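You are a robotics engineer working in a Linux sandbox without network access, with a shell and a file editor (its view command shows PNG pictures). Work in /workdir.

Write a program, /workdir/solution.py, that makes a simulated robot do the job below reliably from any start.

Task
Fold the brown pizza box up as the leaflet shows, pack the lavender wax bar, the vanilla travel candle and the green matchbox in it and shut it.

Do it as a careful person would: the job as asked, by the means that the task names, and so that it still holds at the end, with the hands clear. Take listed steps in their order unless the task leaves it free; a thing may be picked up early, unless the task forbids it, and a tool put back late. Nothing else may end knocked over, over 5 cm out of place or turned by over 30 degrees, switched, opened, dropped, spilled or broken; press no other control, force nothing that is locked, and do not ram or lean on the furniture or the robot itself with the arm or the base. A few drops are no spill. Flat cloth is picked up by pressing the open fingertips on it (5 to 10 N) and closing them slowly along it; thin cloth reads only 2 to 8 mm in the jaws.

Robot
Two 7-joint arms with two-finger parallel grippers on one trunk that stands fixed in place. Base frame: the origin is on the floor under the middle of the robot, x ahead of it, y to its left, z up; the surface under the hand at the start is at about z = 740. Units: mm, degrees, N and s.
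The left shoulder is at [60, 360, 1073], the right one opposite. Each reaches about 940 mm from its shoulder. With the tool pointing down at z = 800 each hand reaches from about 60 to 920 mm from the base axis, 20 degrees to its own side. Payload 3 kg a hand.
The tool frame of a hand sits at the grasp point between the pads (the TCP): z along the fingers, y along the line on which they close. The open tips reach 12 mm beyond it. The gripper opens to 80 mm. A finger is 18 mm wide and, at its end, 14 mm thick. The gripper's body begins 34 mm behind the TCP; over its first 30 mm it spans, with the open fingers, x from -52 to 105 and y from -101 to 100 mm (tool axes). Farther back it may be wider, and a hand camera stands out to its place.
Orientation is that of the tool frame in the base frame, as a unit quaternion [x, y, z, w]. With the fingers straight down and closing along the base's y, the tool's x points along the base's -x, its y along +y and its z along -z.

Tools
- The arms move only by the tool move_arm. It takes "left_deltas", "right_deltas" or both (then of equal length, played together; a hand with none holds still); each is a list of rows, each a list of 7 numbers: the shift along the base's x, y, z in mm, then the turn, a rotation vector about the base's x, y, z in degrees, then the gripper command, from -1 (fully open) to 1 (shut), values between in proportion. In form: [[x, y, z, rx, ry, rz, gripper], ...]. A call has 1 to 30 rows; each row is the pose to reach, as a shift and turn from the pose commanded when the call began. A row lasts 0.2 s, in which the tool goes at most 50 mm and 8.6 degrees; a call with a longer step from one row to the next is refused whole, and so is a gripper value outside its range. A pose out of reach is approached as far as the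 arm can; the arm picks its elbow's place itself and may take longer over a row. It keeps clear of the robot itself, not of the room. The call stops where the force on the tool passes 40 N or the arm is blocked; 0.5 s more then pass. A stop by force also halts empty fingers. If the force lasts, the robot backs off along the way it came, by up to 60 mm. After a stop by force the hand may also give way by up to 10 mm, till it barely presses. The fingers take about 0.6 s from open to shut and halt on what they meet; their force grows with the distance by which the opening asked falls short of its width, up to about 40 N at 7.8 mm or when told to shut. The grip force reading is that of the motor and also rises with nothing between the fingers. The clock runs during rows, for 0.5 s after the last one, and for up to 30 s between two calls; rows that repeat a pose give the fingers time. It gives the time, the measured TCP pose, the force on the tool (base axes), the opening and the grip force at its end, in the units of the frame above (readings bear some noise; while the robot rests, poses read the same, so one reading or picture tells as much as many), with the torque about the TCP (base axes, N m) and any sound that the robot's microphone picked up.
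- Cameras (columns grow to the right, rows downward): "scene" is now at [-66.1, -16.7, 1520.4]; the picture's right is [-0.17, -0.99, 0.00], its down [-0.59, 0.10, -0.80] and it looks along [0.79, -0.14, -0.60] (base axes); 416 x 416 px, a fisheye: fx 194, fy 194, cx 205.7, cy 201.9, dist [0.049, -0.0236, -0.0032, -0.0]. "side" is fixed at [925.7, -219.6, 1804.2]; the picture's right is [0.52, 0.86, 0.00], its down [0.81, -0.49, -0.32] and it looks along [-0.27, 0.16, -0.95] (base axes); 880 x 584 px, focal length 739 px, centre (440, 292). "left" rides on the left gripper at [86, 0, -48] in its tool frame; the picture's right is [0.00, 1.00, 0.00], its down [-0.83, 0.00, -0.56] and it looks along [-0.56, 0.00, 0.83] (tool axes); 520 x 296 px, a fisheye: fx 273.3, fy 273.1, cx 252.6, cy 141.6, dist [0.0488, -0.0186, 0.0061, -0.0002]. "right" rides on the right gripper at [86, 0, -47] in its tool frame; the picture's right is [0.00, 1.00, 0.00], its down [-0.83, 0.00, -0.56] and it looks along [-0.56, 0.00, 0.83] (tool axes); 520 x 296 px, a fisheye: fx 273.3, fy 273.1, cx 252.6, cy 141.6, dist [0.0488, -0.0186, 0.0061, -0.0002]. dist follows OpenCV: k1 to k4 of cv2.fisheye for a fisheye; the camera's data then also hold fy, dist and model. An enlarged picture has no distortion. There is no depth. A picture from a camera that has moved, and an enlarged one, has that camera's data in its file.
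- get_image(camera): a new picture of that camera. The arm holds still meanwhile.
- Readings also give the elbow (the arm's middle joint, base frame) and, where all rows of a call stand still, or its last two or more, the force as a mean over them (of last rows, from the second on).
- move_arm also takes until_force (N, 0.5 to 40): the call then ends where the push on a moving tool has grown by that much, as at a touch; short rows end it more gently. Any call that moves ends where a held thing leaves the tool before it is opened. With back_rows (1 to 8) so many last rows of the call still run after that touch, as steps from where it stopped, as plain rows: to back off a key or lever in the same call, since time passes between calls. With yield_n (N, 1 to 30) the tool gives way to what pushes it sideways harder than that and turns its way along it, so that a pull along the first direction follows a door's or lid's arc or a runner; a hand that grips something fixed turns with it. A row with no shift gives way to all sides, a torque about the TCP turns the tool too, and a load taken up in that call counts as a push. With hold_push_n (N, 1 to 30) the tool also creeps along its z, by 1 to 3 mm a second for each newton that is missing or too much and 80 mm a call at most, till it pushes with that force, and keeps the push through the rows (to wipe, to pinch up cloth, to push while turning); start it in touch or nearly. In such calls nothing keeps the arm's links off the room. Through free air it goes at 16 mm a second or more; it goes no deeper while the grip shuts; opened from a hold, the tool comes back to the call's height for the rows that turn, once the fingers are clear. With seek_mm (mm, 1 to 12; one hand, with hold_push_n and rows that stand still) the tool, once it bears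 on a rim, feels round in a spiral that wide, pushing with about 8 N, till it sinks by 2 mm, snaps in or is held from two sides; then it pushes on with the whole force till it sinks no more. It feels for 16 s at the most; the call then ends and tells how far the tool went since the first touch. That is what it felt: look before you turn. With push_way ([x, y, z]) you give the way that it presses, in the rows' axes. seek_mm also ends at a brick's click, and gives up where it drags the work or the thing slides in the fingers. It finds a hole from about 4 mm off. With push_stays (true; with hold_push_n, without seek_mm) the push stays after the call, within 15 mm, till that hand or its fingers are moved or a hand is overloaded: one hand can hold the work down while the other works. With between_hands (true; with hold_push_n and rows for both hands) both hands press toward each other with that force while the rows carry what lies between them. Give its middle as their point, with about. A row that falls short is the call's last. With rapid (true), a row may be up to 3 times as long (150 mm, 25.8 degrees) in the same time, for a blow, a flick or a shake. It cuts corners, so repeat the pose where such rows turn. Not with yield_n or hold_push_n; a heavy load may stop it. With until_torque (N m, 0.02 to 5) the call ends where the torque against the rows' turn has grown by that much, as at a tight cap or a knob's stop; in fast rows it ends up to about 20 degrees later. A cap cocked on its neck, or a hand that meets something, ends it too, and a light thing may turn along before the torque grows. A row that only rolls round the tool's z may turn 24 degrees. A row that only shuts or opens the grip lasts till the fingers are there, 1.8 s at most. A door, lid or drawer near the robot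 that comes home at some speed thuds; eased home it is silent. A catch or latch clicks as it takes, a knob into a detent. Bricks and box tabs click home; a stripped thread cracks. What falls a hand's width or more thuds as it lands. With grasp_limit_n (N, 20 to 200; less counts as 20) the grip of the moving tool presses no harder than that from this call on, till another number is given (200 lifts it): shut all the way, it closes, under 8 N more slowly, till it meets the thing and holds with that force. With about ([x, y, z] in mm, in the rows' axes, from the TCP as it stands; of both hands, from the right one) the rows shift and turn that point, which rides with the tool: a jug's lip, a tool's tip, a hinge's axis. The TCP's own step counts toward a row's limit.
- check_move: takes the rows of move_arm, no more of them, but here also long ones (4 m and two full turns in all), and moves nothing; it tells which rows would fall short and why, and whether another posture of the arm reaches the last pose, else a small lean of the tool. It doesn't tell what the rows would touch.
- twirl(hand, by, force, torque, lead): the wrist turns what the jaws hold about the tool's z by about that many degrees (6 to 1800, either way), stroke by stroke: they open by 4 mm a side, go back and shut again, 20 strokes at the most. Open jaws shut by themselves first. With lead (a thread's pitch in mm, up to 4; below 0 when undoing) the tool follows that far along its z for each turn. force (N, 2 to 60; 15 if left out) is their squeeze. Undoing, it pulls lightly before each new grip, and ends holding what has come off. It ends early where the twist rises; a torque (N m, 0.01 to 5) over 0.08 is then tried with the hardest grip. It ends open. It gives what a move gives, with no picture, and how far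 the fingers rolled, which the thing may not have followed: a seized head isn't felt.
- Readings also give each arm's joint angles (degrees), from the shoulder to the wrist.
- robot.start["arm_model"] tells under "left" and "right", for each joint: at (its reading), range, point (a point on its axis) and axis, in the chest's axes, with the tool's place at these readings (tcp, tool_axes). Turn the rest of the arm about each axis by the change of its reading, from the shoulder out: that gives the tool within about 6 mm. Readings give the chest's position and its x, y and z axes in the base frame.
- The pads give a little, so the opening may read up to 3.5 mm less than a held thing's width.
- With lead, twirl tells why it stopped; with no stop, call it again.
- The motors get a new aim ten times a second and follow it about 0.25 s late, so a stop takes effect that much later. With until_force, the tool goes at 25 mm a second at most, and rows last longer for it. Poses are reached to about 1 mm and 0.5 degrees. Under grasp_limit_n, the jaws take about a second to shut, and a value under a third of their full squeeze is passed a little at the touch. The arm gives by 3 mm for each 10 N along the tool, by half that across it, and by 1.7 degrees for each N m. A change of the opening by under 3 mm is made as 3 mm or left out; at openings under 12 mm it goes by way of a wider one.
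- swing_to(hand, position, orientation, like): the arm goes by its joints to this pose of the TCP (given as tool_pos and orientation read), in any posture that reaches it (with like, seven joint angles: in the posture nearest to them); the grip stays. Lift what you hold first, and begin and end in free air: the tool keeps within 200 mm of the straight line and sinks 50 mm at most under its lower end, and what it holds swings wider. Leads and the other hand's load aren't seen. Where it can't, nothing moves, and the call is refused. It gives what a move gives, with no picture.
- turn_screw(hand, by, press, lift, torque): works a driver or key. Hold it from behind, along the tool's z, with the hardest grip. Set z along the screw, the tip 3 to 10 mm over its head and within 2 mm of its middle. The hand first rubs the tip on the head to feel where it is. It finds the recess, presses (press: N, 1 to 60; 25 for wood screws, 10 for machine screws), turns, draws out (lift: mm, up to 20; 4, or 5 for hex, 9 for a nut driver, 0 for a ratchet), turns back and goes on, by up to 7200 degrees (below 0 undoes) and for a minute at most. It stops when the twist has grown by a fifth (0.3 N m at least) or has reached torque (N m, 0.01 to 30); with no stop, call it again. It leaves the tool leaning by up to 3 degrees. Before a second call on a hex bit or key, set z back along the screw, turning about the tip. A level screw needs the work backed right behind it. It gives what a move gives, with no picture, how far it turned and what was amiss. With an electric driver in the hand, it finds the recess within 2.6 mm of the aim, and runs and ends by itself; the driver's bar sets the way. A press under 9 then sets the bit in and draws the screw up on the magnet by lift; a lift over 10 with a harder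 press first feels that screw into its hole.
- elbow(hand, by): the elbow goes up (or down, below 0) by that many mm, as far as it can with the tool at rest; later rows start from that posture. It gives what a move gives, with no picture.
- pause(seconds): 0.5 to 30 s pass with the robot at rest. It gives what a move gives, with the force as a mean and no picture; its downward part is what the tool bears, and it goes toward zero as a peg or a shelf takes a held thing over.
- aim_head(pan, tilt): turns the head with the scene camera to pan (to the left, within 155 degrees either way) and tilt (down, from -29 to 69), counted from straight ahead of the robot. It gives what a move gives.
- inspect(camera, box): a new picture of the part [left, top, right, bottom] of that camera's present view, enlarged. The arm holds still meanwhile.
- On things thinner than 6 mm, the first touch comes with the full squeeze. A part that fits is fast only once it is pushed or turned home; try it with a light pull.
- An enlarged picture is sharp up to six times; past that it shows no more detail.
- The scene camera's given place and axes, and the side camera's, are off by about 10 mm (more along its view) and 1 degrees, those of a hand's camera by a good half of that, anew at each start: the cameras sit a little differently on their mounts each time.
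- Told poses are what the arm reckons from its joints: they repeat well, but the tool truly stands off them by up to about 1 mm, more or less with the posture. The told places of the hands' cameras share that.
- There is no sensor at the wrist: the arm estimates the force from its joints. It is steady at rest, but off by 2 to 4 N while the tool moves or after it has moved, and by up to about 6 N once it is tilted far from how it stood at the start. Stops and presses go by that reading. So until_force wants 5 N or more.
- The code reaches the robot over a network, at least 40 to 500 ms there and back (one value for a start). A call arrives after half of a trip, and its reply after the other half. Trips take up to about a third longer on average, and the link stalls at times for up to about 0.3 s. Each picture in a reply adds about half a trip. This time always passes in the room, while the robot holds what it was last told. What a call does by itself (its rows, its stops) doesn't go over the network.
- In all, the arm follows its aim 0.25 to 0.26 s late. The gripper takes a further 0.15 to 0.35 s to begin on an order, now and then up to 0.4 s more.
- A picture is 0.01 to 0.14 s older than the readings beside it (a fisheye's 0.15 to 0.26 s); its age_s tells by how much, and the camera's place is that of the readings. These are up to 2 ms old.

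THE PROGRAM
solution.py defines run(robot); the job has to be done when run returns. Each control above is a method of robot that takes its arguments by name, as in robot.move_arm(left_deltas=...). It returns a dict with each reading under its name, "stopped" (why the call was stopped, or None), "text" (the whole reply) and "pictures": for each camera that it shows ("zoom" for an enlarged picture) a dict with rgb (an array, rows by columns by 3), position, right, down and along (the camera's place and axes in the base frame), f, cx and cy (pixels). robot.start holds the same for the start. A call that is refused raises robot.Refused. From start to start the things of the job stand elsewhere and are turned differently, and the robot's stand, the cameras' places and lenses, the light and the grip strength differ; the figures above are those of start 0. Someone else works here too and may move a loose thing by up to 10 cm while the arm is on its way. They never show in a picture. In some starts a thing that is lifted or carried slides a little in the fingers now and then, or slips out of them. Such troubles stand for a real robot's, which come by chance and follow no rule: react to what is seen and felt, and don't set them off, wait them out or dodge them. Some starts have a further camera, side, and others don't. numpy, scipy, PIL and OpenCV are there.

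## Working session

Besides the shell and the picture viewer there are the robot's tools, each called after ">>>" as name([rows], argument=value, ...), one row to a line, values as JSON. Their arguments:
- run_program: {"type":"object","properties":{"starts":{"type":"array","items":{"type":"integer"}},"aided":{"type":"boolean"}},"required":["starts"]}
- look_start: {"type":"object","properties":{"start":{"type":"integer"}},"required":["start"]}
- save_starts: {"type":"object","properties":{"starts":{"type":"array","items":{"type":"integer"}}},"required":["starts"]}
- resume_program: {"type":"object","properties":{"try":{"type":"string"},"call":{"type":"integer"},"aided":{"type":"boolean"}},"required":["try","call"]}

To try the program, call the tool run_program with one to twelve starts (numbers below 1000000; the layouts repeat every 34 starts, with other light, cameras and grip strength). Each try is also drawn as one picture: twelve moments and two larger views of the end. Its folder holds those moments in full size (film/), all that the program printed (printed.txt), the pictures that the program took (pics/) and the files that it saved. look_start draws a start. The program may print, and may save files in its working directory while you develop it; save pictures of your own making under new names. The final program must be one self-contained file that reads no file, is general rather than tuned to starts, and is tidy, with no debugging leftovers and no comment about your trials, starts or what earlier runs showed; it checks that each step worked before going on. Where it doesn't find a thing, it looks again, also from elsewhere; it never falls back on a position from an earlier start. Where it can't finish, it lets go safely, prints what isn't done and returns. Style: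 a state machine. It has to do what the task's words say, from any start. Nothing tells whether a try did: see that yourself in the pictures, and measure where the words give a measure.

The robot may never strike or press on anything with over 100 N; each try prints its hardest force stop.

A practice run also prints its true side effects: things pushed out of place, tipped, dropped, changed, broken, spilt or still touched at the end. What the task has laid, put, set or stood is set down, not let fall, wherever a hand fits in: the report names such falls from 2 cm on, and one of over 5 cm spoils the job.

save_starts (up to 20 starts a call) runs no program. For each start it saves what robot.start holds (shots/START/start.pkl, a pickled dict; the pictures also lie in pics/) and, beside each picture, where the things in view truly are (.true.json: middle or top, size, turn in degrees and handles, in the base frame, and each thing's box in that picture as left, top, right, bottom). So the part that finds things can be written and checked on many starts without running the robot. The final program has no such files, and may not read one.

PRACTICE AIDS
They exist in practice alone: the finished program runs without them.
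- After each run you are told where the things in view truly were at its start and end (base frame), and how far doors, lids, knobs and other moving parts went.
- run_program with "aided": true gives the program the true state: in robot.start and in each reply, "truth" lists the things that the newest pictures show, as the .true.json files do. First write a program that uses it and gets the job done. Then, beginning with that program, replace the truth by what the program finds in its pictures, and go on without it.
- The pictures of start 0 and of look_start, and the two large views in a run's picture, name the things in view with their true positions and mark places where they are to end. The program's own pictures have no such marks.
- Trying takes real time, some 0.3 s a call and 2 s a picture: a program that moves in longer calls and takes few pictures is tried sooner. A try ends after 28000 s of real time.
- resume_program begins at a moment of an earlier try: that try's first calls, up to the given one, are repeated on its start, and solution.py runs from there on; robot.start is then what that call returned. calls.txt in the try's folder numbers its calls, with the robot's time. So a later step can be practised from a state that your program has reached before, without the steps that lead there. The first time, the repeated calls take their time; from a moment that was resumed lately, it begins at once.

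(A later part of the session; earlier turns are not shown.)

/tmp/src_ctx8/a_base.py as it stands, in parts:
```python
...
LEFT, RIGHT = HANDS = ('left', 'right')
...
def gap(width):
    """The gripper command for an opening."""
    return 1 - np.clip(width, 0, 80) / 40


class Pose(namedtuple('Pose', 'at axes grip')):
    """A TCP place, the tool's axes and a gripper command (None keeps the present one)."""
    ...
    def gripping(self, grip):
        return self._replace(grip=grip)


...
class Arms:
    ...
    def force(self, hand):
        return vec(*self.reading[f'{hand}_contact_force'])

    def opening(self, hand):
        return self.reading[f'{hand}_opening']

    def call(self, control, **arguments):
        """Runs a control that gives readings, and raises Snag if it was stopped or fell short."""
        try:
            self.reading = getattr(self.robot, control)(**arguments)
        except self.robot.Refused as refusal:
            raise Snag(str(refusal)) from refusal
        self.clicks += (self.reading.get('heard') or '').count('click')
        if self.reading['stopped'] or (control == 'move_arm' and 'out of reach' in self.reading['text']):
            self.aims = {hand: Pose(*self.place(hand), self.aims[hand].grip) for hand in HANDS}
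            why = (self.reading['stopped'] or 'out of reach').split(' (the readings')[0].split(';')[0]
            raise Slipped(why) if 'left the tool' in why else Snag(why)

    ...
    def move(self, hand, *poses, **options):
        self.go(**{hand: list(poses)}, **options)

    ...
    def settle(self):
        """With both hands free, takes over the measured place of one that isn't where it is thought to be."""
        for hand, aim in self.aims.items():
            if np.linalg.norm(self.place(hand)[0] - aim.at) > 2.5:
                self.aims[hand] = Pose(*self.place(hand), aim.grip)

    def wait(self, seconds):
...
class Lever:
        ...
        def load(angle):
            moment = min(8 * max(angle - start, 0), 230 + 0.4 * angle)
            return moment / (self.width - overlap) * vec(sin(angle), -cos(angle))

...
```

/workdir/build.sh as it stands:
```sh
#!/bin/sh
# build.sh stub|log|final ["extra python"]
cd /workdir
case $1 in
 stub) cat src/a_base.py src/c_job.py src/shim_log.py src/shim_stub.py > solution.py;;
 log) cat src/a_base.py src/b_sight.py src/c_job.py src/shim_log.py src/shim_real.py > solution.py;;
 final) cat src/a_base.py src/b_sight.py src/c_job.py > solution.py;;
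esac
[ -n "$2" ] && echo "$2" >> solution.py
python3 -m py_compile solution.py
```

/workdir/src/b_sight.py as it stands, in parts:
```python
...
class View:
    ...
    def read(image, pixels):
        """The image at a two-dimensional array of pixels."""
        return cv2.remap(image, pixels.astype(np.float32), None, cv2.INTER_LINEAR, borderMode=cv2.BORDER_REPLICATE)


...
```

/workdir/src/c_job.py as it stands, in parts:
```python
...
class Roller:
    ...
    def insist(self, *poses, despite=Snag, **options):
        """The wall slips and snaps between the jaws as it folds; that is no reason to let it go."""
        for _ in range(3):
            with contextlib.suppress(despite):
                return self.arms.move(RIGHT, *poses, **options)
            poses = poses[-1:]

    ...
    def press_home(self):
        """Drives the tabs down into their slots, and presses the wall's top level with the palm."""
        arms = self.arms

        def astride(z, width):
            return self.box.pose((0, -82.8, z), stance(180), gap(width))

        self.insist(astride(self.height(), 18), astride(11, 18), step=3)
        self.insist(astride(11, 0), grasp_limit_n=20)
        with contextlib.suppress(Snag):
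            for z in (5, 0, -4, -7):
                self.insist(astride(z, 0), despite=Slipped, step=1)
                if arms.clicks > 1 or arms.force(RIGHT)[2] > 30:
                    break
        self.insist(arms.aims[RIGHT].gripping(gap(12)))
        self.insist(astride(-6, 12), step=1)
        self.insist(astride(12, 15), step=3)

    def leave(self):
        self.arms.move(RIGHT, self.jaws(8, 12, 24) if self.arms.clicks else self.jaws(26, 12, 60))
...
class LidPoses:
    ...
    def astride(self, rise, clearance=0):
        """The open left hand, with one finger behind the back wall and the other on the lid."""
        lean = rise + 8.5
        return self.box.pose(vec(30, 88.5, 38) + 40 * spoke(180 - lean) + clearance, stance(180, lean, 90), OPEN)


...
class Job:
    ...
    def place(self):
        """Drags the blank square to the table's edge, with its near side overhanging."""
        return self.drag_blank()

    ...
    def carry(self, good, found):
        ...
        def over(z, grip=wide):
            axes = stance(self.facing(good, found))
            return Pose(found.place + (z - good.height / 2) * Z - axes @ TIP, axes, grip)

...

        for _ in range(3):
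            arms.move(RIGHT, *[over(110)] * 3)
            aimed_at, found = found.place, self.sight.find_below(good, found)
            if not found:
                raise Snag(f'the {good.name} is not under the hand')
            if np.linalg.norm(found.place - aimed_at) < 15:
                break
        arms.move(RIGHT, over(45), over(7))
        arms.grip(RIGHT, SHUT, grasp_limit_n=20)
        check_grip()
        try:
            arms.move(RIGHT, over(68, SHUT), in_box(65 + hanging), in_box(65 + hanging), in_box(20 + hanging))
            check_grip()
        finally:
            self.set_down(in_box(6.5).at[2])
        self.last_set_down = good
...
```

```bash
cd /workdir; python3 - <<'E'
p='src/c_job.py'; s=open(p).read()
def rep(a,b):
    global s
    assert s.count(a)==1,(a,s.count(a)); s=s.replace(a,b)
rep("""        with contextlib.suppress(Snag):
            for z in (5, 0, -4, -7):
                self.insist(astride(z, 0), despite=Slipped, step=1)
                if arms.clicks > 1 or arms.force(RIGHT)[2] > 30:
                    break
        self.insist(arms.aims[RIGHT].gripping(gap(12)))
        self.insist(astride(-6, 12), step=1)
""","""        with contextlib.suppress(Snag):
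            for z in (5, 0, -4, -7):
                if arms.clicks < 2 and arms.force(RIGHT)[2] < 30:
                    self.insist(astride(z, 0), despite=Slipped, step=1)
        self.insist(arms.aims[RIGHT].gripping(gap(12)))
        with contextlib.suppress(Snag):
            for z in (-6, -9, -11):
                if arms.force(RIGHT)[2] < 26:
                    self.insist(astride(z, 12), despite=Slipped, step=1)
""")
open(p,'w').write(s)
E
python3 tools_log.py 78:53 428 440 "left,right,box,flap" | cut -c1-150; python3 tools_log.py 78:54 58 63 "left,right,box" | cut -c1-150;  python3 tools_log.py 78:59 584 590 "right,green" | cut -c1-150; python3 tools_log.py 78:61 560 581 "right,vanilla,green" | cut -c1-150; grep -A2 -B2 "STOP 5" runs/078_start{59,61,74}/trace.txt | grep -v " true " | cut -c1-140
```

```text
428 __init__:325 l -0.6,388.4,109.8 F -0,1,-0 w0 r 1.6,175.0,4.3 F -3,-4,16 w0 |0,0,2 y1 t0 |0  
429 __init__:325 l -0.6,388.5,109.8 F -0,1,-0 w0 r 1.6,175.1,4.3 F -2,-2,19 w0 |0,0,1 y1 t0 |0  
430 left_lev:1038 l -0.7,388.4,99.7 F -2,0,0 w0 r 1.6,175.0,4.3 F -2,-0,19 w0 |0,0,1 y1 t0 |0  
431 feel_tab:382 l 8.2,332.8,9.2 F -1,1,-1 w0 r 1.6,175.1,4.3 F -2,-0,19 w0 |0,0,2 y1 t0 |0  
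432 feel_tab:383 l 8.9,332.7,5.1 F -2,1,5 w0 r 1.6,175.1,4.3 F -1,0,18 w0 |0,0,2 y1 t0 |-0  
433 feel_tab:385 l 8.7,359.9,9.2 F -0,0,1 w0 r 1.6,175.1,4.3 F -2,-0,18 w0 |0,0,1 y1 t0 |0  
434 pry:400 l 8.6,359.1,2.5 F -2,2,4 w0 r 1.6,175.1,4.3 F -1,1,17 w0 |0,0,2 y1 t0 |0  
435 pry:408 l 9.0,355.5,2.6 F -1,3,1 w10 r 1.6,175.1,4.8 F 1,1,0 w0 |-0,-1,2 y1 t0 |0 stopped in r 
436 clear_ha:957 l 8.5,354.5,2.6 F 0,1,1 w19 r 1.7,174.9,5.0 F 0,1,1 w0 |1,-17,2 y1 t0 |0 stopped in r 
437 clear_ha:961 l -2.3,355.7,218.4 F 1,1,-2 w40 r 1.6,166.3,218.8 F 1,-1,1 w0 |1,-17,1 y1 t0 |0  
438 raise_el:297 l -2.1,355.6,218.1 F 1,1,-2 w40 r 1.6,166.2,218.3 F 1,-1,1 w0 |1,-17,1 y1 t0 |0  
439 raise_el:297 l -2.0,355.6,218.1 F -0,2,-1 w40 r 1.7,166.8,217.5 F 0,-0,-0 w0 |1,-17,1 y1 t0 |0  
58 pry:418 l -154.4,34.7,3.1 F 1,0,0 w0 r 0.1,-35.7,6.7 F 2,-2,23 w0 |0,0,1 y0 t0  
59 leave_le:1043 l -154.4,34.5,63.5 F 0,0,-0 w0 r 0.1,-35.6,6.7 F 3,-3,22 w0 |0,0,1 y0 t0  
60 leave_le:1044 l -154.9,154.8,102.9 F 1,-1,0 w0 r 0.0,-35.6,6.7 F 2,-4,24 w0 |0,0,1 y0 t0  
61 leave_le:1045 l -154.9,154.9,102.8 F 1,1,0 w0 r 0.2,-35.6,7.0 F -3,2,1 w10 |-2,0,1 y0 t0 stopped in r 
62 clear_ha:957 l -155.0,154.9,102.8 F 1,0,0 w0 r 0.0,-35.8,7.3 F -2,1,0 w40 |-4,0,1 y0 t0  
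585 carry:1368 r 212.9,-283.3,109.8 F 0,-1,1 w61 |216,-285,8 y-102 t0  
587 carry:1374 r 214.0,-283.1,79.5 F 1,0,1 w61 |216,-285,8 y-102 t0 stopped in r 
588 clear_ha:961 r 213.6,-282.6,217.8 F 1,0,2 w61 |216,-285,8 y-102 t0  
589 raise_el:297 r 213.6,-282.7,217.7 F 2,1,1 w61 |216,-285,8 y-102 t0  
561 carry:1374 r -48.3,-445.0,7.7 F 1,-0,0 w80 |-48,-446,11 y-4 t0 |199,-394,8 y-74 t0  
562 carry:1375 r -48.6,-445.1,7.4 F 1,0,-0 w53 |-49,-446,11 y-4 t0 |199,-394,8 y-74 t0  
563 carry:1378 r -34.5,-20.6,23.1 F 2,0,0 w53 |-36,-20,27 y-93 t0 |199,-394,8 y-74 t0  
565 set_down:1391 r -34.4,-20.6,10.5 F 1,0,2 w53 |-36,-20,14 y-94 t0 |199,-394,8 y-74 t0  
566 carry:1383 r -34.4,-20.6,10.5 F 0,0,2 w62 |-36,-20,14 y-94 t0 |199,-394,8 y-74 t0  
567 carry:1384 r -33.9,-19.9,119.2 F 0,1,1 w62 |-36,-20,14 y-94 t0 |199,-394,8 y-74 t0  
568 clear_ha:961 r -34.4,-20.0,218.0 F 1,-0,-0 w62 |-36,-20,14 y-94 t0 |199,-394,8 y-74 t0  
569 raise_el:297 r -34.8,-19.9,218.5 F 1,0,-0 w62 |-36,-20,14 y-94 t0 |199,-394,8 y-74 t0  
570 clear_ha:964 r 0.6,-190.0,269.2 F -0,0,-0 w80 |-36,-20,14 y-94 t0 |199,-394,8 y-74 t0  
576 carry:1368 r 196.5,-386.7,110.6 F 1,0,-0 w61 |-36,-20,14 y-94 t0 |199,-394,8 y-74 t0  
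578 carry:1374 r 197.7,-391.9,17.8 F 1,-0,2 w61 |-36,-20,14 y-94 t0 |199,-394,8 y-74 t0 stopped in r 
579 clear_ha:961 r 197.2,-392.3,217.6 F 1,0,1 w61 |-36,-20,14 y-94 t0 |199,-394,8 y-74 t0  
580 raise_el:297 r 197.2,-392.3,217.2 F 1,0,1 w61 |-36,-20,14 y-94 t0 |199,-394,8 y-74 t0  
runs/078_start59/trace.txt-   goods green ma ([829.7, -234.2], 81.0, 0, 0.69) ([834.0, -236.0, 748.0], -102.0, 0)
runs/078_start59/trace.txt-   close green ma ([832.2, -235.2], 77.5, 0, 0.97) ([834.0, -236.0, 748.0], -102.0, 0)
runs/078_start59/trace.txt:  STOP 587 [('carry', 1374), ('<lambda>', 1528), ('_', 1571)] stopped in row 3 (right hand): the force on the too
runs/078_start59/trace.txt-593 PACK seen 616.7 48.5 0.1 | 91 90 87 89 88 90 91 88 90 100 95 61 33 2 0.2s (np.float64(0.9709414488645888), []
--
runs/078_start61/trace.txt-   goods green ma ([759.6, -338.2], 108.5, 0, 0.69) ([763.0, -345.0, 748.0], -74.0, 0)
runs/078_start61/trace.txt-   close green ma ([761.6, -343.7], 105.5, 0, 0.97) ([763.0, -345.0, 748.0], -74.0, 0)
runs/078_start61/trace.txt:  STOP 578 [('carry', 1374), ('<lambda>', 1528), ('_', 1571)] stopped in row 3 (right hand): the force on the too
runs/078_start61/trace.txt-584 PACK seen 564.3 49.1 0.1 | 90 90 86 88 90 88 91 89 90 99 96 60 33 2 0.1s (np.float64(0.9769404309984323), [])
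--
runs/078_start74/trace.txt-   goods lavender ([705.6, -312.2], 7.5, 0, 0.79) ([712.0, -317.0, 749.0], -173.0, 0)
runs/078_start74/trace.txt-   close lavender ([709.1, -315.7], 7.0, 0, 0.97) ([712.0, -317.0, 749.0], -173.0, 0)
runs/078_start74/trace.txt:  STOP 552 [('carry', 1378), ('<lambda>', 1528), ('_', 1571)] stopped in row 5 (right hand): the held thing left 
runs/078_start74/trace.txt-559 PACK seen 564.7 49.5 -0.2 | 91 90 84 88 90 90 91 96 90 99 98 59 34 2 0.2s (np.float64(0.9731236748199893), []
```

```bash
cd /workdir; python3 tools_log.py 78:59 585 603 "right,green,right_elbow" | cut -c1-150; python3 tools_log.py 78:61 576 594 "right,green,right_elbow" | cut -c1-150; python3 - <<'E'
import pickle,glob
for s,n in ((59,587),(61,578)):
    L=pickle.load(open(f'runs/078_start{s}/log.pkl','rb'))
    e=[e for e in L if e['n']==n][0]; print(e['text'][:900]); print(e['right_joint angles'] if 'right_joint angles' in e else [k for k in e])
    print({k:(v['centre'],v.get('size')) for k,v in e['T'].items() if 'now' not in v and k not in('box','inside')})
    for f in sorted(glob.glob(f'runs/078_start{s}/look*.pkl')):
        l=pickle.load(open(f,'rb'))
        if n-4<l['n']<n+12: print(f[-10:],l['kind'],l['n'])
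E
```

```text
585 carry:1368 r 212.9,-283.3,109.8 F 0,-1,1 w61 |216,-285,8 y-102 t0 e 367,-303,1168  
587 carry:1374 r 214.0,-283.1,79.5 F 1,0,1 w61 |216,-285,8 y-102 t0 e 372,-302,1152 stopped in r 
588 clear_ha:961 r 213.6,-282.6,217.8 F 1,0,2 w61 |216,-285,8 y-102 t0 e 356,-307,1201  
589 raise_el:297 r 213.6,-282.7,217.7 F 2,1,1 w61 |216,-285,8 y-102 t0 e 356,-307,1201  
590 clear_ha:964 r -1.8,-190.0,268.1 F 1,0,0 w80 |216,-285,8 y-102 t0 e 193,-310,1367  
596 carry:1368 r 212.6,-283.6,109.6 F 0,-1,2 w61 |216,-285,8 y-102 t0 e 368,-304,1168  
598 carry:1374 r 214.7,-284.2,6.5 F -0,0,1 w61 |216,-285,8 y-102 t0 e 381,-304,1098  
599 carry:1375 r 214.7,-284.2,6.5 F 1,1,3 w36 |215,-284,9 y-103 t0 e 381,-304,1098  
600 carry:1378 r -35.6,39.0,22.8 F 1,0,-1 w36 |-35,39,25 y-90 t0 e 282,-173,1223  
602 set_down:1391 r -35.4,39.0,9.8 F 0,-2,2 w36 |-34,39,12 y-90 t0 e 285,-171,1215  
576 carry:1368 r 196.5,-386.7,110.6 F 1,0,-0 w61 |199,-394,8 y-74 t0 e 328,-322,1256  
578 carry:1374 r 197.7,-391.9,17.8 F 1,-0,2 w61 |199,-394,8 y-74 t0 e 356,-320,1205 stopped in r 
579 clear_ha:961 r 197.2,-392.3,217.6 F 1,0,1 w61 |199,-394,8 y-74 t0 e 299,-326,1293  
580 raise_el:297 r 197.2,-392.3,217.2 F 1,0,1 w61 |199,-394,8 y-74 t0 e 299,-326,1293  
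581 clear_ha:964 r -0.0,-189.9,267.2 F 1,1,1 w80 |199,-394,8 y-74 t0 e 153,-316,1383  
587 carry:1368 r 195.5,-387.5,109.6 F 1,1,0 w61 |199,-394,8 y-74 t0 e 327,-323,1257  
589 carry:1374 r 197.8,-392.8,6.5 F 1,0,0 w61 |199,-394,8 y-74 t0 e 359,-321,1199  
590 carry:1375 r 197.7,-392.8,6.8 F 1,0,0 w36 |198,-394,9 y-74 t0 e 359,-321,1199  
591 carry:1378 r -34.2,39.4,22.5 F 1,0,1 w36 |-34,38,24 y-89 t0 e 238,-149,1248  
593 set_down:1391 r -34.4,39.4,9.5 F 1,-0,3 w36 |-35,38,12 y-90 t0 e 241,-145,1240  
time_s: 938.3
left_tool_pos: [616.6, 298.3, 1019.7]
left_orientation: [0.708, 0.706, 0.001, -0.001]
left_contact_force: [0.5, 0.4, -1.9]
left_wrist_torque: [-0.21, 0.11, -0.05]
left_opening: 79.5
left_grasp_force: 0.1
left_joint angles: [-17.7, 5.7, 24.6, 119.9, -3.1, 54.9, -81.5]
left_elbow: [172.1, 360.0, 1380.1]
right_tool_pos: [831.9, -234.1, 831.5]
right_orientation: [-0.637, 0.771, -0.004, 0.002]
right_contact_force: [0.7, 0.4, 0.8]
right_wrist_torque: [-0.15, 0.21, 0.07]
right_opening: 60.9
right_grasp_force: 0.1
right_joint angles: [11.6, 61.4, -3.9, 57.7, 3.6, 60.5, -71.3]
right_elbow: [372.1, -301.9, 1152.2]
right joints allow a turn about the tool's z of: [200.0, -150.0]
chest position: [-0.2, 0.0, 1073.0]
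chest axes: [[1.0, 0.0, 0.0002], [0.0, 1.0, 0.0], [-0.0002, 0.0, 1.0]]
head pan, tilt: [7.9, 48.0]
stops so far: 1, the hardest at 40 N
stopped in row 3 (right hand): the fo
[11.6, 61.4, -3.9, 57.7, 3.6, 60.5, -71.3]
{'lavender wax bar': ([648.0, 60.0, 752.0], [100.0, 44.0, 18.0]), 'vanilla travel candle': ([583.0, 28.0, 754.0], [54.0, 54.0, 21.0]), 'green matchbox': ([834.0, -236.0, 748.0], [56.0, 37.0, 17.0]), 'box leaflet': ([926.0, 379.0, 873.0], [420.0, 193.0, 265.0]), 'carousel leaflet': ([979.0, -132.0, 873.0], [420.0, 193.0, 265.0])}
look35.pkl goods green matchbox 584
look36.pkl close green matchbox 586
look37.pkl follow 593
look38.pkl goods green matchbox 595
look39.pkl close green matchbox 597
time_s: 1021.7
left_tool_pos: [563.3, 298.1, 1019.5]
left_orientation: [0.708, 0.706, 0.001, 0.002]
left_contact_force: [1.7, 2.0, -1.0]
left_wrist_torque: [-0.17, 0.2, 0.06]
left_opening: 79.7
left_grasp_force: 0.0
left_joint angles: [-17.9, -3.8, 24.7, 130.8, 2.1, 52.4, -84.7]
left_elbow: [122.0, 344.1, 1392.9]
right_tool_pos: [761.7, -343.0, 769.8]
right_orientation: [0.796, -0.605, -0.002, -0.002]
right_contact_force: [0.7, -0.2, 1.5]
right_wrist_torque: [-0.02, 0.1, 0.03]
right_opening: 60.8
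right_grasp_force: 0.0
right_joint angles: [10.9, 51.7, -11.3, 87.1, 13.5, 42.7, -111.9]
right_elbow: [356.2, -319.8, 1205.0]
right joints allow a turn about the tool's z of: [250.0, -130.0]
chest position: [-0.3, -0.0, 1072.7]
chest axes: [[1.0, 0.0, 0.0003], [0.0, 1.0, -0.0001], [-0.0003, 0.0001, 1.0]]
head pan, tilt: [7.9, 47.9]
stops so far: 1, the hardest at 40 N
stopped in row 3 (right han
[10.9, 51.7, -11.3, 87.1, 13.5, 42.7, -111.9]
{'lavender wax bar': ([594.0, 60.0, 752.0], [100.0, 44.0, 18.0]), 'vanilla travel candle': ([528.0, 29.0, 754.0], [54.0, 54.0, 21.0]), 'green matchbox': ([763.0, -345.0, 748.0], [56.0, 37.0, 17.0]), 'box leaflet': ([915.0, 273.0, 873.0], [420.0, 193.0, 265.0]), 'carousel leaflet': ([926.0, -178.0, 873.0], [420.0, 193.0, 265.0])}
look36.pkl goods green matchbox 575
look37.pkl close green matchbox 577
look38.pkl follow 584
look39.pkl goods green matchbox 586
look40.pkl close green matchbox 588
```

```bash
cd /workdir; python3 - <<'E'
import pickle,glob
for d in sorted(glob.glob('runs/07[18]_start*')):
    try: L=pickle.load(open(d+'/log.pkl','rb'))
    except Exception: continue
    for i,e in enumerate(L):
        if e.get('stopped') and 'limit' in e['stopped']:
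            p=L[i-1]; print(d[5:],e['n'],e['state'],e['stopped'][15:30],'before',[(p[h+'_opening'],p[h+'_grasp_force']) for h in('left','right')],'after',[(e[h+'_opening'],e[h+'_grasp_force']) for h in('left','right')])
E
```

```text
071_start21 618 SHUT_LID 15 (left hand): before [(0.0, 17.1), (0.0, 15.4)] after [(10.4, 0.6), (0.0, 15.4)]
071_start21 630 SHUT_LID 14 (left hand): before [(0.0, 16.7), (0.0, 16.7)] after [(6.1, 3.0), (0.0, 17.4)]
071_start21 642 SHUT_LID 11 (left hand): before [(0.0, 16.8), (0.0, 17.3)] after [(10.1, 0.2), (0.0, 17.9)]
078_start35 309 LOCK_FRONT 3 (right hand): before [(2.8, 25.8), (48.5, 16.5)] after [(2.8, 25.8), (58.6, 0.3)]
078_start35 324 LOCK_FRONT 2 (right hand): before [(2.8, 26.1), (48.4, 15.4)] after [(2.8, 25.9), (38.8, 0.6)]
078_start35 339 LOCK_FRONT 4 (right hand): before [(2.8, 26.3), (43.6, 3.4)] after [(2.8, 25.8), (40.1, 0.9)]
078_start53 272 LOCK_FRONT 4 (right hand): before [(2.6, 42.0), (9.0, 28.3)] after [(2.6, 42.1), (9.3, 21.5)]
078_start53 435 FLAP 2 (left hand):  before [(0.0, 31.8), (0.0, 32.2)] after [(9.9, 0.1), (0.0, 32.5)]
078_start53 436 FLAP 1 (left hand):  before [(9.9, 0.1), (0.0, 32.5)] after [(18.6, 0.2), (0.0, 33.0)]
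078_start54 61 RAISE_SIDES 3 (right hand): before [(0.0, 14.7), (0.0, 18.9)] after [(0.0, 14.4), (9.9, 0.0)]Traceback (most recent call last):
  File "<stdin>", line 7, in <module>
KeyError: 'left_opening'
```

```bash
cd /workdir; python3 - <<'E'
def rep(a,b):
    global s
    assert s.count(a)==1,(a,s.count(a)); s=s.replace(a,b)
p='src/a_base.py'; s=open(p).read()
rep("""            self.aims = {hand: Pose(*self.place(hand), self.aims[hand].grip) for hand in HANDS}
            why""","""            for hand, aim in self.aims.items():
                halted = self.reading[f'{hand}_grasp_force'] < 2
                self.aims[hand] = Pose(*self.place(hand), gap(self.opening(hand)) if halted else aim.grip)
            why""")
open(p,'w').write(s)
p='src/c_job.py'; s=open(p).read()
rep("arms.move(RIGHT, over(45), over(7))","arms.move(RIGHT, over(45), over(7), step=20)")
open(p,'w').write(s)
E
./build.sh log
```

```text
(no output)
```

>>> run_program(starts=[62,64,69,70,73,75,77,80,84,91,97,102], aided=true)

```text
start 62: the program ran to its end; ended at 1129 s after 644 calls; force stops 1, the hardest at 40 N; side effects: none; picture: runs/081_start62/film.png
truly, at the start (base frame, mm): brown pizza box middle [598.0, 5.0, 741.0], turned 0.0 degrees; lavender wax bar middle [671.0, -320.0, 749.0], turned -143.0 degrees; brown pizza box inside top [598.0, 7.0, 743.0], turned 0.0 degrees; vanilla travel candle middle [507.0, -354.0, 751.0], turned -128.0 degrees; green matchbox middle [715.0, -224.0, 748.0], turned -108.0 degrees; brown pizza box left back ear middle [492.0, 114.0, 741.0], turned to 0.0 degrees (shut 90.0, open 0.0); brown pizza box left side middle [493.0, 4.0, 741.0], turned to 0.0 degrees (shut 90.0, open 0.0); brown pizza box left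 front ear middle [493.0, -108.0, 741.0], turned to -0.0 degrees (shut 90.0, open 0.0); brown pizza box inner wall middle [599.0, -160.0, 741.0], turned to 0.0 degrees (shut 90.0, open 0.0); brown pizza box left lid wing middle [501.0, 224.0, 741.0], turned to 0.0 degrees (shut 90.0, open 0.0); brown pizza box back wall middle [598.0, 116.0, 741.0], turned to -0.0 degrees (shut 90.0, open 0.0); brown pizza box wall top middle [599.0, -133.0, 741.0], turned to -0.0 degrees (shut 90.0, open 0.0); brown pizza box front wall middle [599.0, -106.0, 741.0], turned to -0.0 degrees (shut 90.0, open 0.0); brown pizza box lid middle [597.0, 221.0, 741.0], turned to 0.0 degrees (shut 90.0, open 0.0); brown pizza box right back ear middle [703.0, 116.0, 741.0], turned to 0.0 degrees (shut 90.0, open 0.0); brown pizza box right side middle [704.0, 6.0, 741.0], turned to 0.0 degrees (shut 90.0, open 0.0)
truly, at the end (base frame, mm): brown pizza box middle [557.0, 50.0, 741.0], turned -2.0 degrees; lavender wax bar middle [589.0, 62.0, 752.0], turned -92.0 degrees; brown pizza box inside top [558.0, 51.0, 743.0], turned -2.0 degrees; vanilla travel candle middle [522.0, 29.0, 754.0], turned 140.0 degrees; green matchbox middle [525.0, 90.0, 751.0], turned -92.0 degrees; brown pizza box wall top middle [554.0, -34.0, 790.0], turned to 89.2 degrees (shut 90.0, open 0.0); brown pizza box front wall middle [554.0, -37.0, 766.0], turned to 89.4 degrees (shut 90.0, open 0.0); brown pizza box lid flap middle [555.0, -26.0, 770.0], turned to 87.1 degrees (shut 90.0, open 0.0); brown pizza box inner wall middle [555.0, -30.0, 766.0], turned to 90.0 degrees (shut 90.0, open 0.0); brown pizza box right front ear middle [607.0, -36.0, 766.0], turned to 89.6 degrees (shut 90.0, open 0.0); brown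 pizza box left front ear middle [502.0, -32.0, 766.0], turned to 89.6 degrees (shut 90.0, open 0.0); brown pizza box lid middle [558.0, 57.0, 790.0], turned to 92.5 degrees (shut 90.0, open 0.0); brown pizza box back wall middle [561.0, 137.0, 766.0], turned to 87.4 degrees (shut 90.0, open 0.0); brown pizza box left back ear middle [506.0, 135.0, 766.0], turned to 89.4 degrees (shut 90.0, open 0.0); brown pizza box right back ear middle [615.0, 131.0, 766.0], turned to 89.4 degrees (shut 90.0, open 0.0); brown pizza box right lid wing middle [633.0, 51.0, 771.0], turned to 96.1 degrees (shut 90.0, open 0.0)
truly, parts that move: brown pizza box left back ear turns from 90 (shut) to 0 (open) degrees: 0 at the start, 0 to 154.7 on the way, 89.4 at the end; brown pizza box left side turns from 90 (shut) to 0 (open) degrees: 0 at the start, -0.7 to 127.1 on the way, 89.3 at the end; brown pizza box left front ear turns from 90 (shut) to 0 (open) degrees: -0 at the start, -0 to 150.4 on the way, 89.6 at the end; brown pizza box inner wall turns from 90 (shut) to 0 (open) degrees: 0 at the start, 0 to 109.3 on the way, 90 at the end; brown pizza box left lid wing turns from 90 (shut) to 0 (open) degrees: 0 at the start, 0 to 159.6 on the way, 94.4 at the end; brown pizza box back wall turns from 90 (shut) to 0 (open) degrees: -0 at the start, -0.3 to 90.1 on the way, 87.4 at the end; brown pizza box wall top turns from 90 (shut) to 0 (open) degrees: -0 at the start, -0.2 to 98.1 on the way, 89.2 at the end; brown pizza box front wall turns from 90 (shut) to 0 (open) degrees: -0 at the start, -0.2 to 90.6 on the way, 89.4 at the end
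folding the lid's flap up: stopped in row 2 (left hand): the force on the tool passed its limit at 40 N
packing the goods: stopped in row 4 (right hand): the held thing left the tool
The box is folded, packed and shut.

start 64: the program ran to its end; ended at 1030 s after 616 calls; force stops 0; side effects: none; picture: runs/081_start64/film.png
truly, at the start (base frame, mm): brown pizza box middle [600.0, -139.0, 741.0], turned -16.0 degrees; lavender wax bar middle [596.0, -389.0, 749.0], turned -49.0 degrees; brown pizza box inside top [601.0, -137.0, 743.0], turned -16.0 degrees; vanilla travel candle middle [565.0, -515.0, 751.0], turned -38.0 degrees; green matchbox middle [688.0, -485.0, 748.0], turned -166.0 degrees; brown pizza box left back ear middle [528.0, -4.0, 741.0], turned to 0.0 degrees (shut 90.0, open 0.0); brown pizza box back wall middle [630.0, -32.0, 741.0], turned to -0.0 degrees (shut 90.0, open 0.0); brown pizza box left side middle [498.0, -110.0, 741.0], turned to 0.0 degrees (shut 90.0, open 0.0); brown pizza box left lid wing middle [567.0, 98.0, 741.0], turned to 0.0 degrees (shut 90.0, open 0.0); brown pizza box lid middle [659.0, 69.0, 741.0], turned to 0.0 degrees (shut 90.0, open 0.0); brown pizza box right back ear middle [731.0, -61.0, 741.0], turned to 0.0 degrees (shut 90.0, open 0.0); brown pizza box right lid wing middle [752.0, 46.0, 741.0], turned to 0.0 degrees (shut 90.0, open 0.0); brown pizza box right side middle [702.0, -168.0, 741.0], turned to 0.0 degrees (shut 90.0, open 0.0); brown pizza box left front ear middle [468.0, -219.0, 741.0], turned to -0.0 degrees (shut 90.0, open 0.0); brown pizza box lid flap middle [686.0, 166.0, 741.0], turned to 0.0 degrees (shut 90.0, open 0.0); brown pizza box front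 wall middle [570.0, -246.0, 741.0], turned to -0.0 degrees (shut 90.0, open 0.0)
truly, at the end (base frame, mm): brown pizza box middle [569.0, 48.0, 741.0], turned -3.0 degrees; lavender wax bar middle [600.0, 59.0, 752.0], turned -92.0 degrees; vanilla travel candle middle [534.0, 28.0, 754.0], turned -130.0 degrees; green matchbox middle [538.0, 87.0, 751.0], turned -93.0 degrees; brown pizza box wall top middle [565.0, -35.0, 790.0], turned to 89.5 degrees (shut 90.0, open 0.0); brown pizza box front wall middle [565.0, -39.0, 766.0], turned to 89.4 degrees (shut 90.0, open 0.0); brown pizza box lid flap middle [565.0, -27.0, 770.0], turned to 87.0 degrees (shut 90.0, open 0.0); brown pizza box inner wall middle [565.0, -32.0, 766.0], turned to 89.7 degrees (shut 90.0, open 0.0); brown pizza box right front ear middle [617.0, -38.0, 766.0], turned to 89.6 degrees (shut 90.0, open 0.0); brown pizza box left front ear middle [512.0, -33.0, 766.0], turned to 89.6 degrees (shut 90.0, open 0.0); brown pizza box back wall middle [573.0, 136.0, 766.0], turned to 87.4 degrees (shut 90.0, open 0.0); brown pizza box lid middle [569.0, 55.0, 789.0], turned to 92.6 degrees (shut 90.0, open 0.0); brown pizza box left back ear middle [518.0, 134.0, 766.0], turned to 89.4 degrees (shut 90.0, open 0.0); brown pizza box right back ear middle [628.0, 129.0, 766.0], turned to 89.4 degrees (shut 90.0, open 0.0); brown pizza box right lid wing middle [644.0, 48.0, 771.0], turned to 94.9 degrees (shut 90.0, open 0.0); brown pizza box right side middle [650.0, 44.0, 766.0], turned to 89.2 degrees (shut 90.0, open 0.0)
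truly, parts that move: brown pizza box left back ear turns from 90 (shut) to 0 (open) degrees: 0 at the start, 0 to 154.3 on the way, 89.4 at the end; brown pizza box back wall turns from 90 (shut) to 0 (open) degrees: -0 at the start, -0.2 to 90.5 on the way, 87.4 at the end; brown pizza box left side turns from 90 (shut) to 0 (open) degrees: 0 at the start, 0 to 129 on the way, 89.3 at the end; brown pizza box left lid wing turns from 90 (shut) to 0 (open) degrees: 0 at the start, 0 to 160.1 on the way, 94.6 at the end; brown pizza box lid turns from 90 (shut) to 0 (open) degrees: 0 at the start, -0.6 to 92.6 on the way, 92.6 at the end; brown pizza box right back ear turns from 90 (shut) to 0 (open) degrees: 0 at the start, -3.7 to 155.6 on the way, 89.4 at the end; brown pizza box right lid wing turns from 90 (shut) to 0 (open) degrees: 0 at the start, 0 to 160.6 on the way, 94.9 at the end; brown pizza box right side turns from 90 (shut) to 0 (open) degrees: 0 at the start, 0 to 137.1 on the way, 89.2 at the end
The box is folded, packed and shut.

start 69: the program ran to its end; ended at 979 s after 607 calls; force stops 0; side effects: none; picture: runs/081_start69/film.png
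truly, at the start (base frame, mm): brown pizza box middle [711.0, -51.0, 741.0], turned -14.0 degrees; lavender wax bar middle [745.0, -297.0, 749.0], turned -176.0 degrees; brown pizza box inside top [712.0, -49.0, 743.0], turned -14.0 degrees; vanilla travel candle middle [749.0, -413.0, 751.0], turned -53.0 degrees; green matchbox middle [620.0, -385.0, 748.0], turned -12.0 degrees; brown pizza box left side middle [609.0, -25.0, 741.0], turned to 0.0 degrees (shut 90.0, open 0.0); brown pizza box left back ear middle [636.0, 82.0, 741.0], turned to 0.0 degrees (shut 90.0, open 0.0); brown pizza box back wall middle [738.0, 56.0, 741.0], turned to -0.0 degrees (shut 90.0, open 0.0); brown pizza box left front ear middle [581.0, -134.0, 741.0], turned to -0.0 degrees (shut 90.0, open 0.0); brown pizza box left lid wing middle [672.0, 185.0, 741.0], turned to 0.0 degrees (shut 90.0, open 0.0); brown pizza box front wall middle [684.0, -158.0, 741.0], turned to -0.0 degrees (shut 90.0, open 0.0); brown pizza box lid middle [764.0, 159.0, 741.0], turned to 0.0 degrees (shut 90.0, open 0.0); brown pizza box wall top middle [677.0, -185.0, 741.0], turned to -0.0 degrees (shut 90.0, open 0.0); brown pizza box right side middle [814.0, -77.0, 741.0], turned to 0.0 degrees (shut 90.0, open 0.0); brown pizza box right back ear middle [840.0, 30.0, 741.0], turned to 0.0 degrees (shut 90.0, open 0.0); brown pizza box inner wall middle [671.0, -211.0, 741.0], turned to 0.0 degrees (shut 90.0, open 0.0)
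truly, at the end (base frame, mm): brown pizza box middle [670.0, 47.0, 741.0], turned -3.0 degrees; lavender wax bar middle [702.0, 58.0, 752.0], turned -93.0 degrees; brown pizza box inside top [670.0, 49.0, 743.0], turned -3.0 degrees; vanilla travel candle middle [635.0, 26.0, 754.0], turned -145.0 degrees; green matchbox middle [640.0, 89.0, 751.0], turned -92.0 degrees; brown pizza box wall top middle [666.0, -36.0, 790.0], turned to 89.0 degrees (shut 90.0, open 0.0); brown pizza box lid flap middle [667.0, -28.0, 771.0], turned to 87.2 degrees (shut 90.0, open 0.0); brown pizza box front wall middle [666.0, -39.0, 766.0], turned to 89.4 degrees (shut 90.0, open 0.0); brown pizza box inner wall middle [666.0, -32.0, 766.0], turned to 90.1 degrees (shut 90.0, open 0.0); brown pizza box right front ear middle [719.0, -38.0, 766.0], turned to 89.6 degrees (shut 90.0, open 0.0); brown pizza box left front ear middle [614.0, -33.0, 766.0], turned to 89.6 degrees (shut 90.0, open 0.0); brown pizza box lid middle [670.0, 55.0, 790.0], turned to 92.3 degrees (shut 90.0, open 0.0); brown pizza box back wall middle [674.0, 135.0, 766.0], turned to 87.4 degrees (shut 90.0, open 0.0); brown pizza box left back ear middle [619.0, 133.0, 766.0], turned to 89.4 degrees (shut 90.0, open 0.0); brown pizza box right back ear middle [729.0, 128.0, 766.0], turned to 89.4 degrees (shut 90.0, open 0.0); brown pizza box right lid wing middle [745.0, 48.0, 771.0], turned to 97.5 degrees (shut 90.0, open 0.0)
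truly, parts that move: brown pizza box left side turns from 90 (shut) to 0 (open) degrees: 0 at the start, -0.1 to 130 on the way, 89.2 at the end; brown pizza box left back ear turns from 90 (shut) to 0 (open) degrees: 0 at the start, 0 to 157.8 on the way, 89.4 at the end; brown pizza box back wall turns from 90 (shut) to 0 (open) degrees: -0 at the start, -0.2 to 90.2 on the way, 87.4 at the end; brown pizza box left front ear turns from 90 (shut) to 0 (open) degrees: -0 at the start, -0 to 146.8 on the way, 89.6 at the end; brown pizza box left lid wing turns from 90 (shut) to 0 (open) degrees: 0 at the start, 0 to 159.5 on the way, 94.2 at the end; brown pizza box front wall turns from 90 (shut) to 0 (open) degrees: -0 at the start, -0.1 to 90.6 on the way, 89.4 at the end; brown pizza box lid turns from 90 (shut) to 0 (open) degrees: 0 at the start, -0.7 to 92.3 on the way, 92.3 at the end; brown pizza box wall top turns from 90 (shut) to 0 (open) degrees: -0 at the start, -0.3 to 98.3 on the way, 89 at the end
The box is folded, packed and shut.

start 70: the program ran to its end; ended at 964 s after 642 calls; force stops 0; side effects: none; picture: runs/081_start70/film.png
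truly, at the start (base frame, mm): brown pizza box middle [624.0, 42.0, 741.0], turned -19.0 degrees; lavender wax bar middle [787.0, -216.0, 749.0], turned -33.0 degrees; brown pizza box inside top [625.0, 44.0, 743.0], turned -19.0 degrees; vanilla travel candle middle [645.0, -293.0, 751.0], turned 95.0 degrees; green matchbox middle [781.0, -312.0, 748.0], turned -157.0 degrees; brown pizza box left front ear middle [488.0, -30.0, 741.0], turned to -0.0 degrees (shut 90.0, open 0.0); brown pizza box left side middle [524.0, 76.0, 741.0], turned to 0.0 degrees (shut 90.0, open 0.0); brown pizza box left back ear middle [560.0, 181.0, 741.0], turned to 0.0 degrees (shut 90.0, open 0.0); brown pizza box front wall middle [589.0, -62.0, 741.0], turned to -0.0 degrees (shut 90.0, open 0.0); brown pizza box wall top middle [580.0, -88.0, 741.0], turned to -0.0 degrees (shut 90.0, open 0.0); brown pizza box inner wall middle [571.0, -114.0, 741.0], turned to 0.0 degrees (shut 90.0, open 0.0); brown pizza box back wall middle [660.0, 147.0, 741.0], turned to -0.0 degrees (shut 90.0, open 0.0); brown pizza box left lid wing middle [604.0, 281.0, 741.0], turned to 0.0 degrees (shut 90.0, open 0.0); brown pizza box right front ear middle [688.0, -98.0, 741.0], turned to -0.0 degrees (shut 90.0, open 0.0)
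truly, at the end (base frame, mm): brown pizza box middle [610.0, 48.0, 741.0], turned -3.0 degrees; lavender wax bar middle [639.0, 59.0, 752.0], turned -92.0 degrees; brown pizza box inside top [610.0, 49.0, 743.0], turned -3.0 degrees; vanilla travel candle middle [573.0, 28.0, 754.0], turned 4.0 degrees; green matchbox middle [578.0, 89.0, 751.0], turned -93.0 degrees; brown pizza box wall top middle [606.0, -36.0, 790.0], turned to 89.3 degrees (shut 90.0, open 0.0); brown pizza box lid flap middle [607.0, -28.0, 771.0], turned to 87.4 degrees (shut 90.0, open 0.0); brown pizza box front wall middle [606.0, -39.0, 766.0], turned to 89.4 degrees (shut 90.0, open 0.0); brown pizza box inner wall middle [606.0, -32.0, 766.0], turned to 89.9 degrees (shut 90.0, open 0.0); brown pizza box right front ear middle [659.0, -38.0, 766.0], turned to 89.6 degrees (shut 90.0, open 0.0); brown pizza box left front ear middle [554.0, -33.0, 766.0], turned to 89.6 degrees (shut 90.0, open 0.0); brown pizza box lid middle [610.0, 55.0, 790.0], turned to 92.1 degrees (shut 90.0, open 0.0); brown pizza box back wall middle [614.0, 135.0, 766.0], turned to 87.4 degrees (shut 90.0, open 0.0); brown pizza box left back ear middle [559.0, 133.0, 766.0], turned to 89.8 degrees (shut 90.0, open 0.0); brown pizza box right back ear middle [668.0, 128.0, 766.0], turned to 90.1 degrees (shut 90.0, open 0.0); brown pizza box right lid wing middle [685.0, 48.0, 772.0], turned to 95.7 degrees (shut 90.0, open 0.0)
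truly, parts that move: brown pizza box left front ear turns from 90 (shut) to 0 (open) degrees: -0 at the start, -0 to 149.8 on the way, 89.6 at the end; brown pizza box left side turns from 90 (shut) to 0 (open) degrees: 0 at the start, -0.4 to 126.9 on the way, 89.2 at the end; brown pizza box left back ear turns from 90 (shut) to 0 (open) degrees: 0 at the start, 0 to 154.4 on the way, 89.8 at the end; brown pizza box front wall turns from 90 (shut) to 0 (open) degrees: -0 at the start, -0.2 to 90.5 on the way, 89.4 at the end; brown pizza box wall top turns from 90 (shut) to 0 (open) degrees: -0 at the start, -0.3 to 98.1 on the way, 89.3 at the end; brown pizza box inner wall turns from 90 (shut) to 0 (open) degrees: 0 at the start, 0 to 107.3 on the way, 89.9 at the end; brown pizza box back wall turns from 90 (shut) to 0 (open) degrees: -0 at the start, -0.4 to 89.9 on the way, 87.4 at the end; brown pizza box left lid wing turns from 90 (shut) to 0 (open) degrees: 0 at the start, 0 to 157.3 on the way, 92.9 at the end
packing the goods: stopped in row 8 (right hand): the held thing left the tool
The box is folded, packed and shut.

start 73: the program ran to its end; ended at 999 s after 603 calls; force stops 0; side effects: none; picture: runs/081_start73/film.png
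truly, at the start (base frame, mm): brown pizza box middle [650.0, -76.0, 741.0], turned -15.0 degrees; lavender wax bar middle [770.0, -381.0, 749.0], turned -133.0 degrees; brown pizza box inside top [650.0, -74.0, 743.0], turned -15.0 degrees; vanilla travel candle middle [632.0, -353.0, 751.0], turned -168.0 degrees; green matchbox middle [609.0, -443.0, 748.0], turned 45.0 degrees; brown pizza box back wall middle [679.0, 31.0, 741.0], turned to -0.0 degrees (shut 90.0, open 0.0); brown pizza box left back ear middle [577.0, 58.0, 741.0], turned to 0.0 degrees (shut 90.0, open 0.0); brown pizza box right back ear middle [780.0, 3.0, 741.0], turned to 0.0 degrees (shut 90.0, open 0.0); brown pizza box left side middle [548.0, -49.0, 741.0], turned to 0.0 degrees (shut 90.0, open 0.0); brown pizza box lid middle [706.0, 133.0, 741.0], turned to 0.0 degrees (shut 90.0, open 0.0); brown pizza box right side middle [752.0, -104.0, 741.0], turned to 0.0 degrees (shut 90.0, open 0.0); brown pizza box left lid wing middle [615.0, 161.0, 741.0], turned to 0.0 degrees (shut 90.0, open 0.0); brown pizza box right lid wing middle [799.0, 111.0, 741.0], turned to 0.0 degrees (shut 90.0, open 0.0); brown pizza box front wall middle [621.0, -183.0, 741.0], turned to -0.0 degrees (shut 90.0, open 0.0); brown pizza box left front ear middle [519.0, -157.0, 741.0], turned to -0.0 degrees (shut 90.0, open 0.0); brown pizza box wall top middle [614.0, -210.0, 741.0], turned to -0.0 degrees (shut 90.0, open 0.0)
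truly, at the end (base frame, mm): brown pizza box middle [612.0, 48.0, 741.0], turned -3.0 degrees; lavender wax bar middle [644.0, 58.0, 752.0], turned -93.0 degrees; brown pizza box inside top [613.0, 50.0, 743.0], turned -3.0 degrees; vanilla travel candle middle [577.0, 27.0, 754.0], turned 99.0 degrees; green matchbox middle [581.0, 89.0, 751.0], turned 88.0 degrees; brown pizza box wall top middle [608.0, -35.0, 790.0], turned to 89.7 degrees (shut 90.0, open 0.0); brown pizza box front wall middle [608.0, -39.0, 766.0], turned to 89.4 degrees (shut 90.0, open 0.0); brown pizza box lid flap middle [609.0, -27.0, 770.0], turned to 87.1 degrees (shut 90.0, open 0.0); brown pizza box inner wall middle [608.0, -31.0, 766.0], turned to 89.4 degrees (shut 90.0, open 0.0); brown pizza box right front ear middle [661.0, -38.0, 766.0], turned to 89.6 degrees (shut 90.0, open 0.0); brown pizza box left front ear middle [556.0, -32.0, 766.0], turned to 89.6 degrees (shut 90.0, open 0.0); brown pizza box back wall middle [617.0, 136.0, 766.0], turned to 87.4 degrees (shut 90.0, open 0.0); brown pizza box lid middle [613.0, 55.0, 790.0], turned to 92.5 degrees (shut 90.0, open 0.0); brown pizza box left back ear middle [562.0, 134.0, 766.0], turned to 89.4 degrees (shut 90.0, open 0.0); brown pizza box right side middle [694.0, 44.0, 766.0], turned to 89.2 degrees (shut 90.0, open 0.0); brown pizza box left lid wing middle [537.0, 56.0, 771.0], turned to 94.5 degrees (shut 90.0, open 0.0)
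truly, parts that move: brown pizza box back wall turns from 90 (shut) to 0 (open) degrees: -0 at the start, -0.5 to 90.5 on the way, 87.4 at the end; brown pizza box left back ear turns from 90 (shut) to 0 (open) degrees: 0 at the start, 0 to 153.6 on the way, 89.4 at the end; brown pizza box right back ear turns from 90 (shut) to 0 (open) degrees: 0 at the start, -4.2 to 156.3 on the way, 89.4 at the end; brown pizza box left side turns from 90 (shut) to 0 (open) degrees: 0 at the start, -0.4 to 128.9 on the way, 89.2 at the end; brown pizza box lid turns from 90 (shut) to 0 (open) degrees: 0 at the start, -0.8 to 92.5 on the way, 92.5 at the end; brown pizza box right side turns from 90 (shut) to 0 (open) degrees: 0 at the start, 0 to 137.5 on the way, 89.2 at the end; brown pizza box left lid wing turns from 90 (shut) to 0 (open) degrees: 0 at the start, 0 to 159.9 on the way, 94.5 at the end; brown pizza box right lid wing turns from 90 (shut) to 0 (open) degrees: 0 at the start, 0 to 161.9 on the way, 95.8 at the end
The box is folded, packed and shut.

start 75: the program ran to its end; ended at 1059 s after 606 calls; force stops 0; side effects: none; picture: runs/081_start75/film.png
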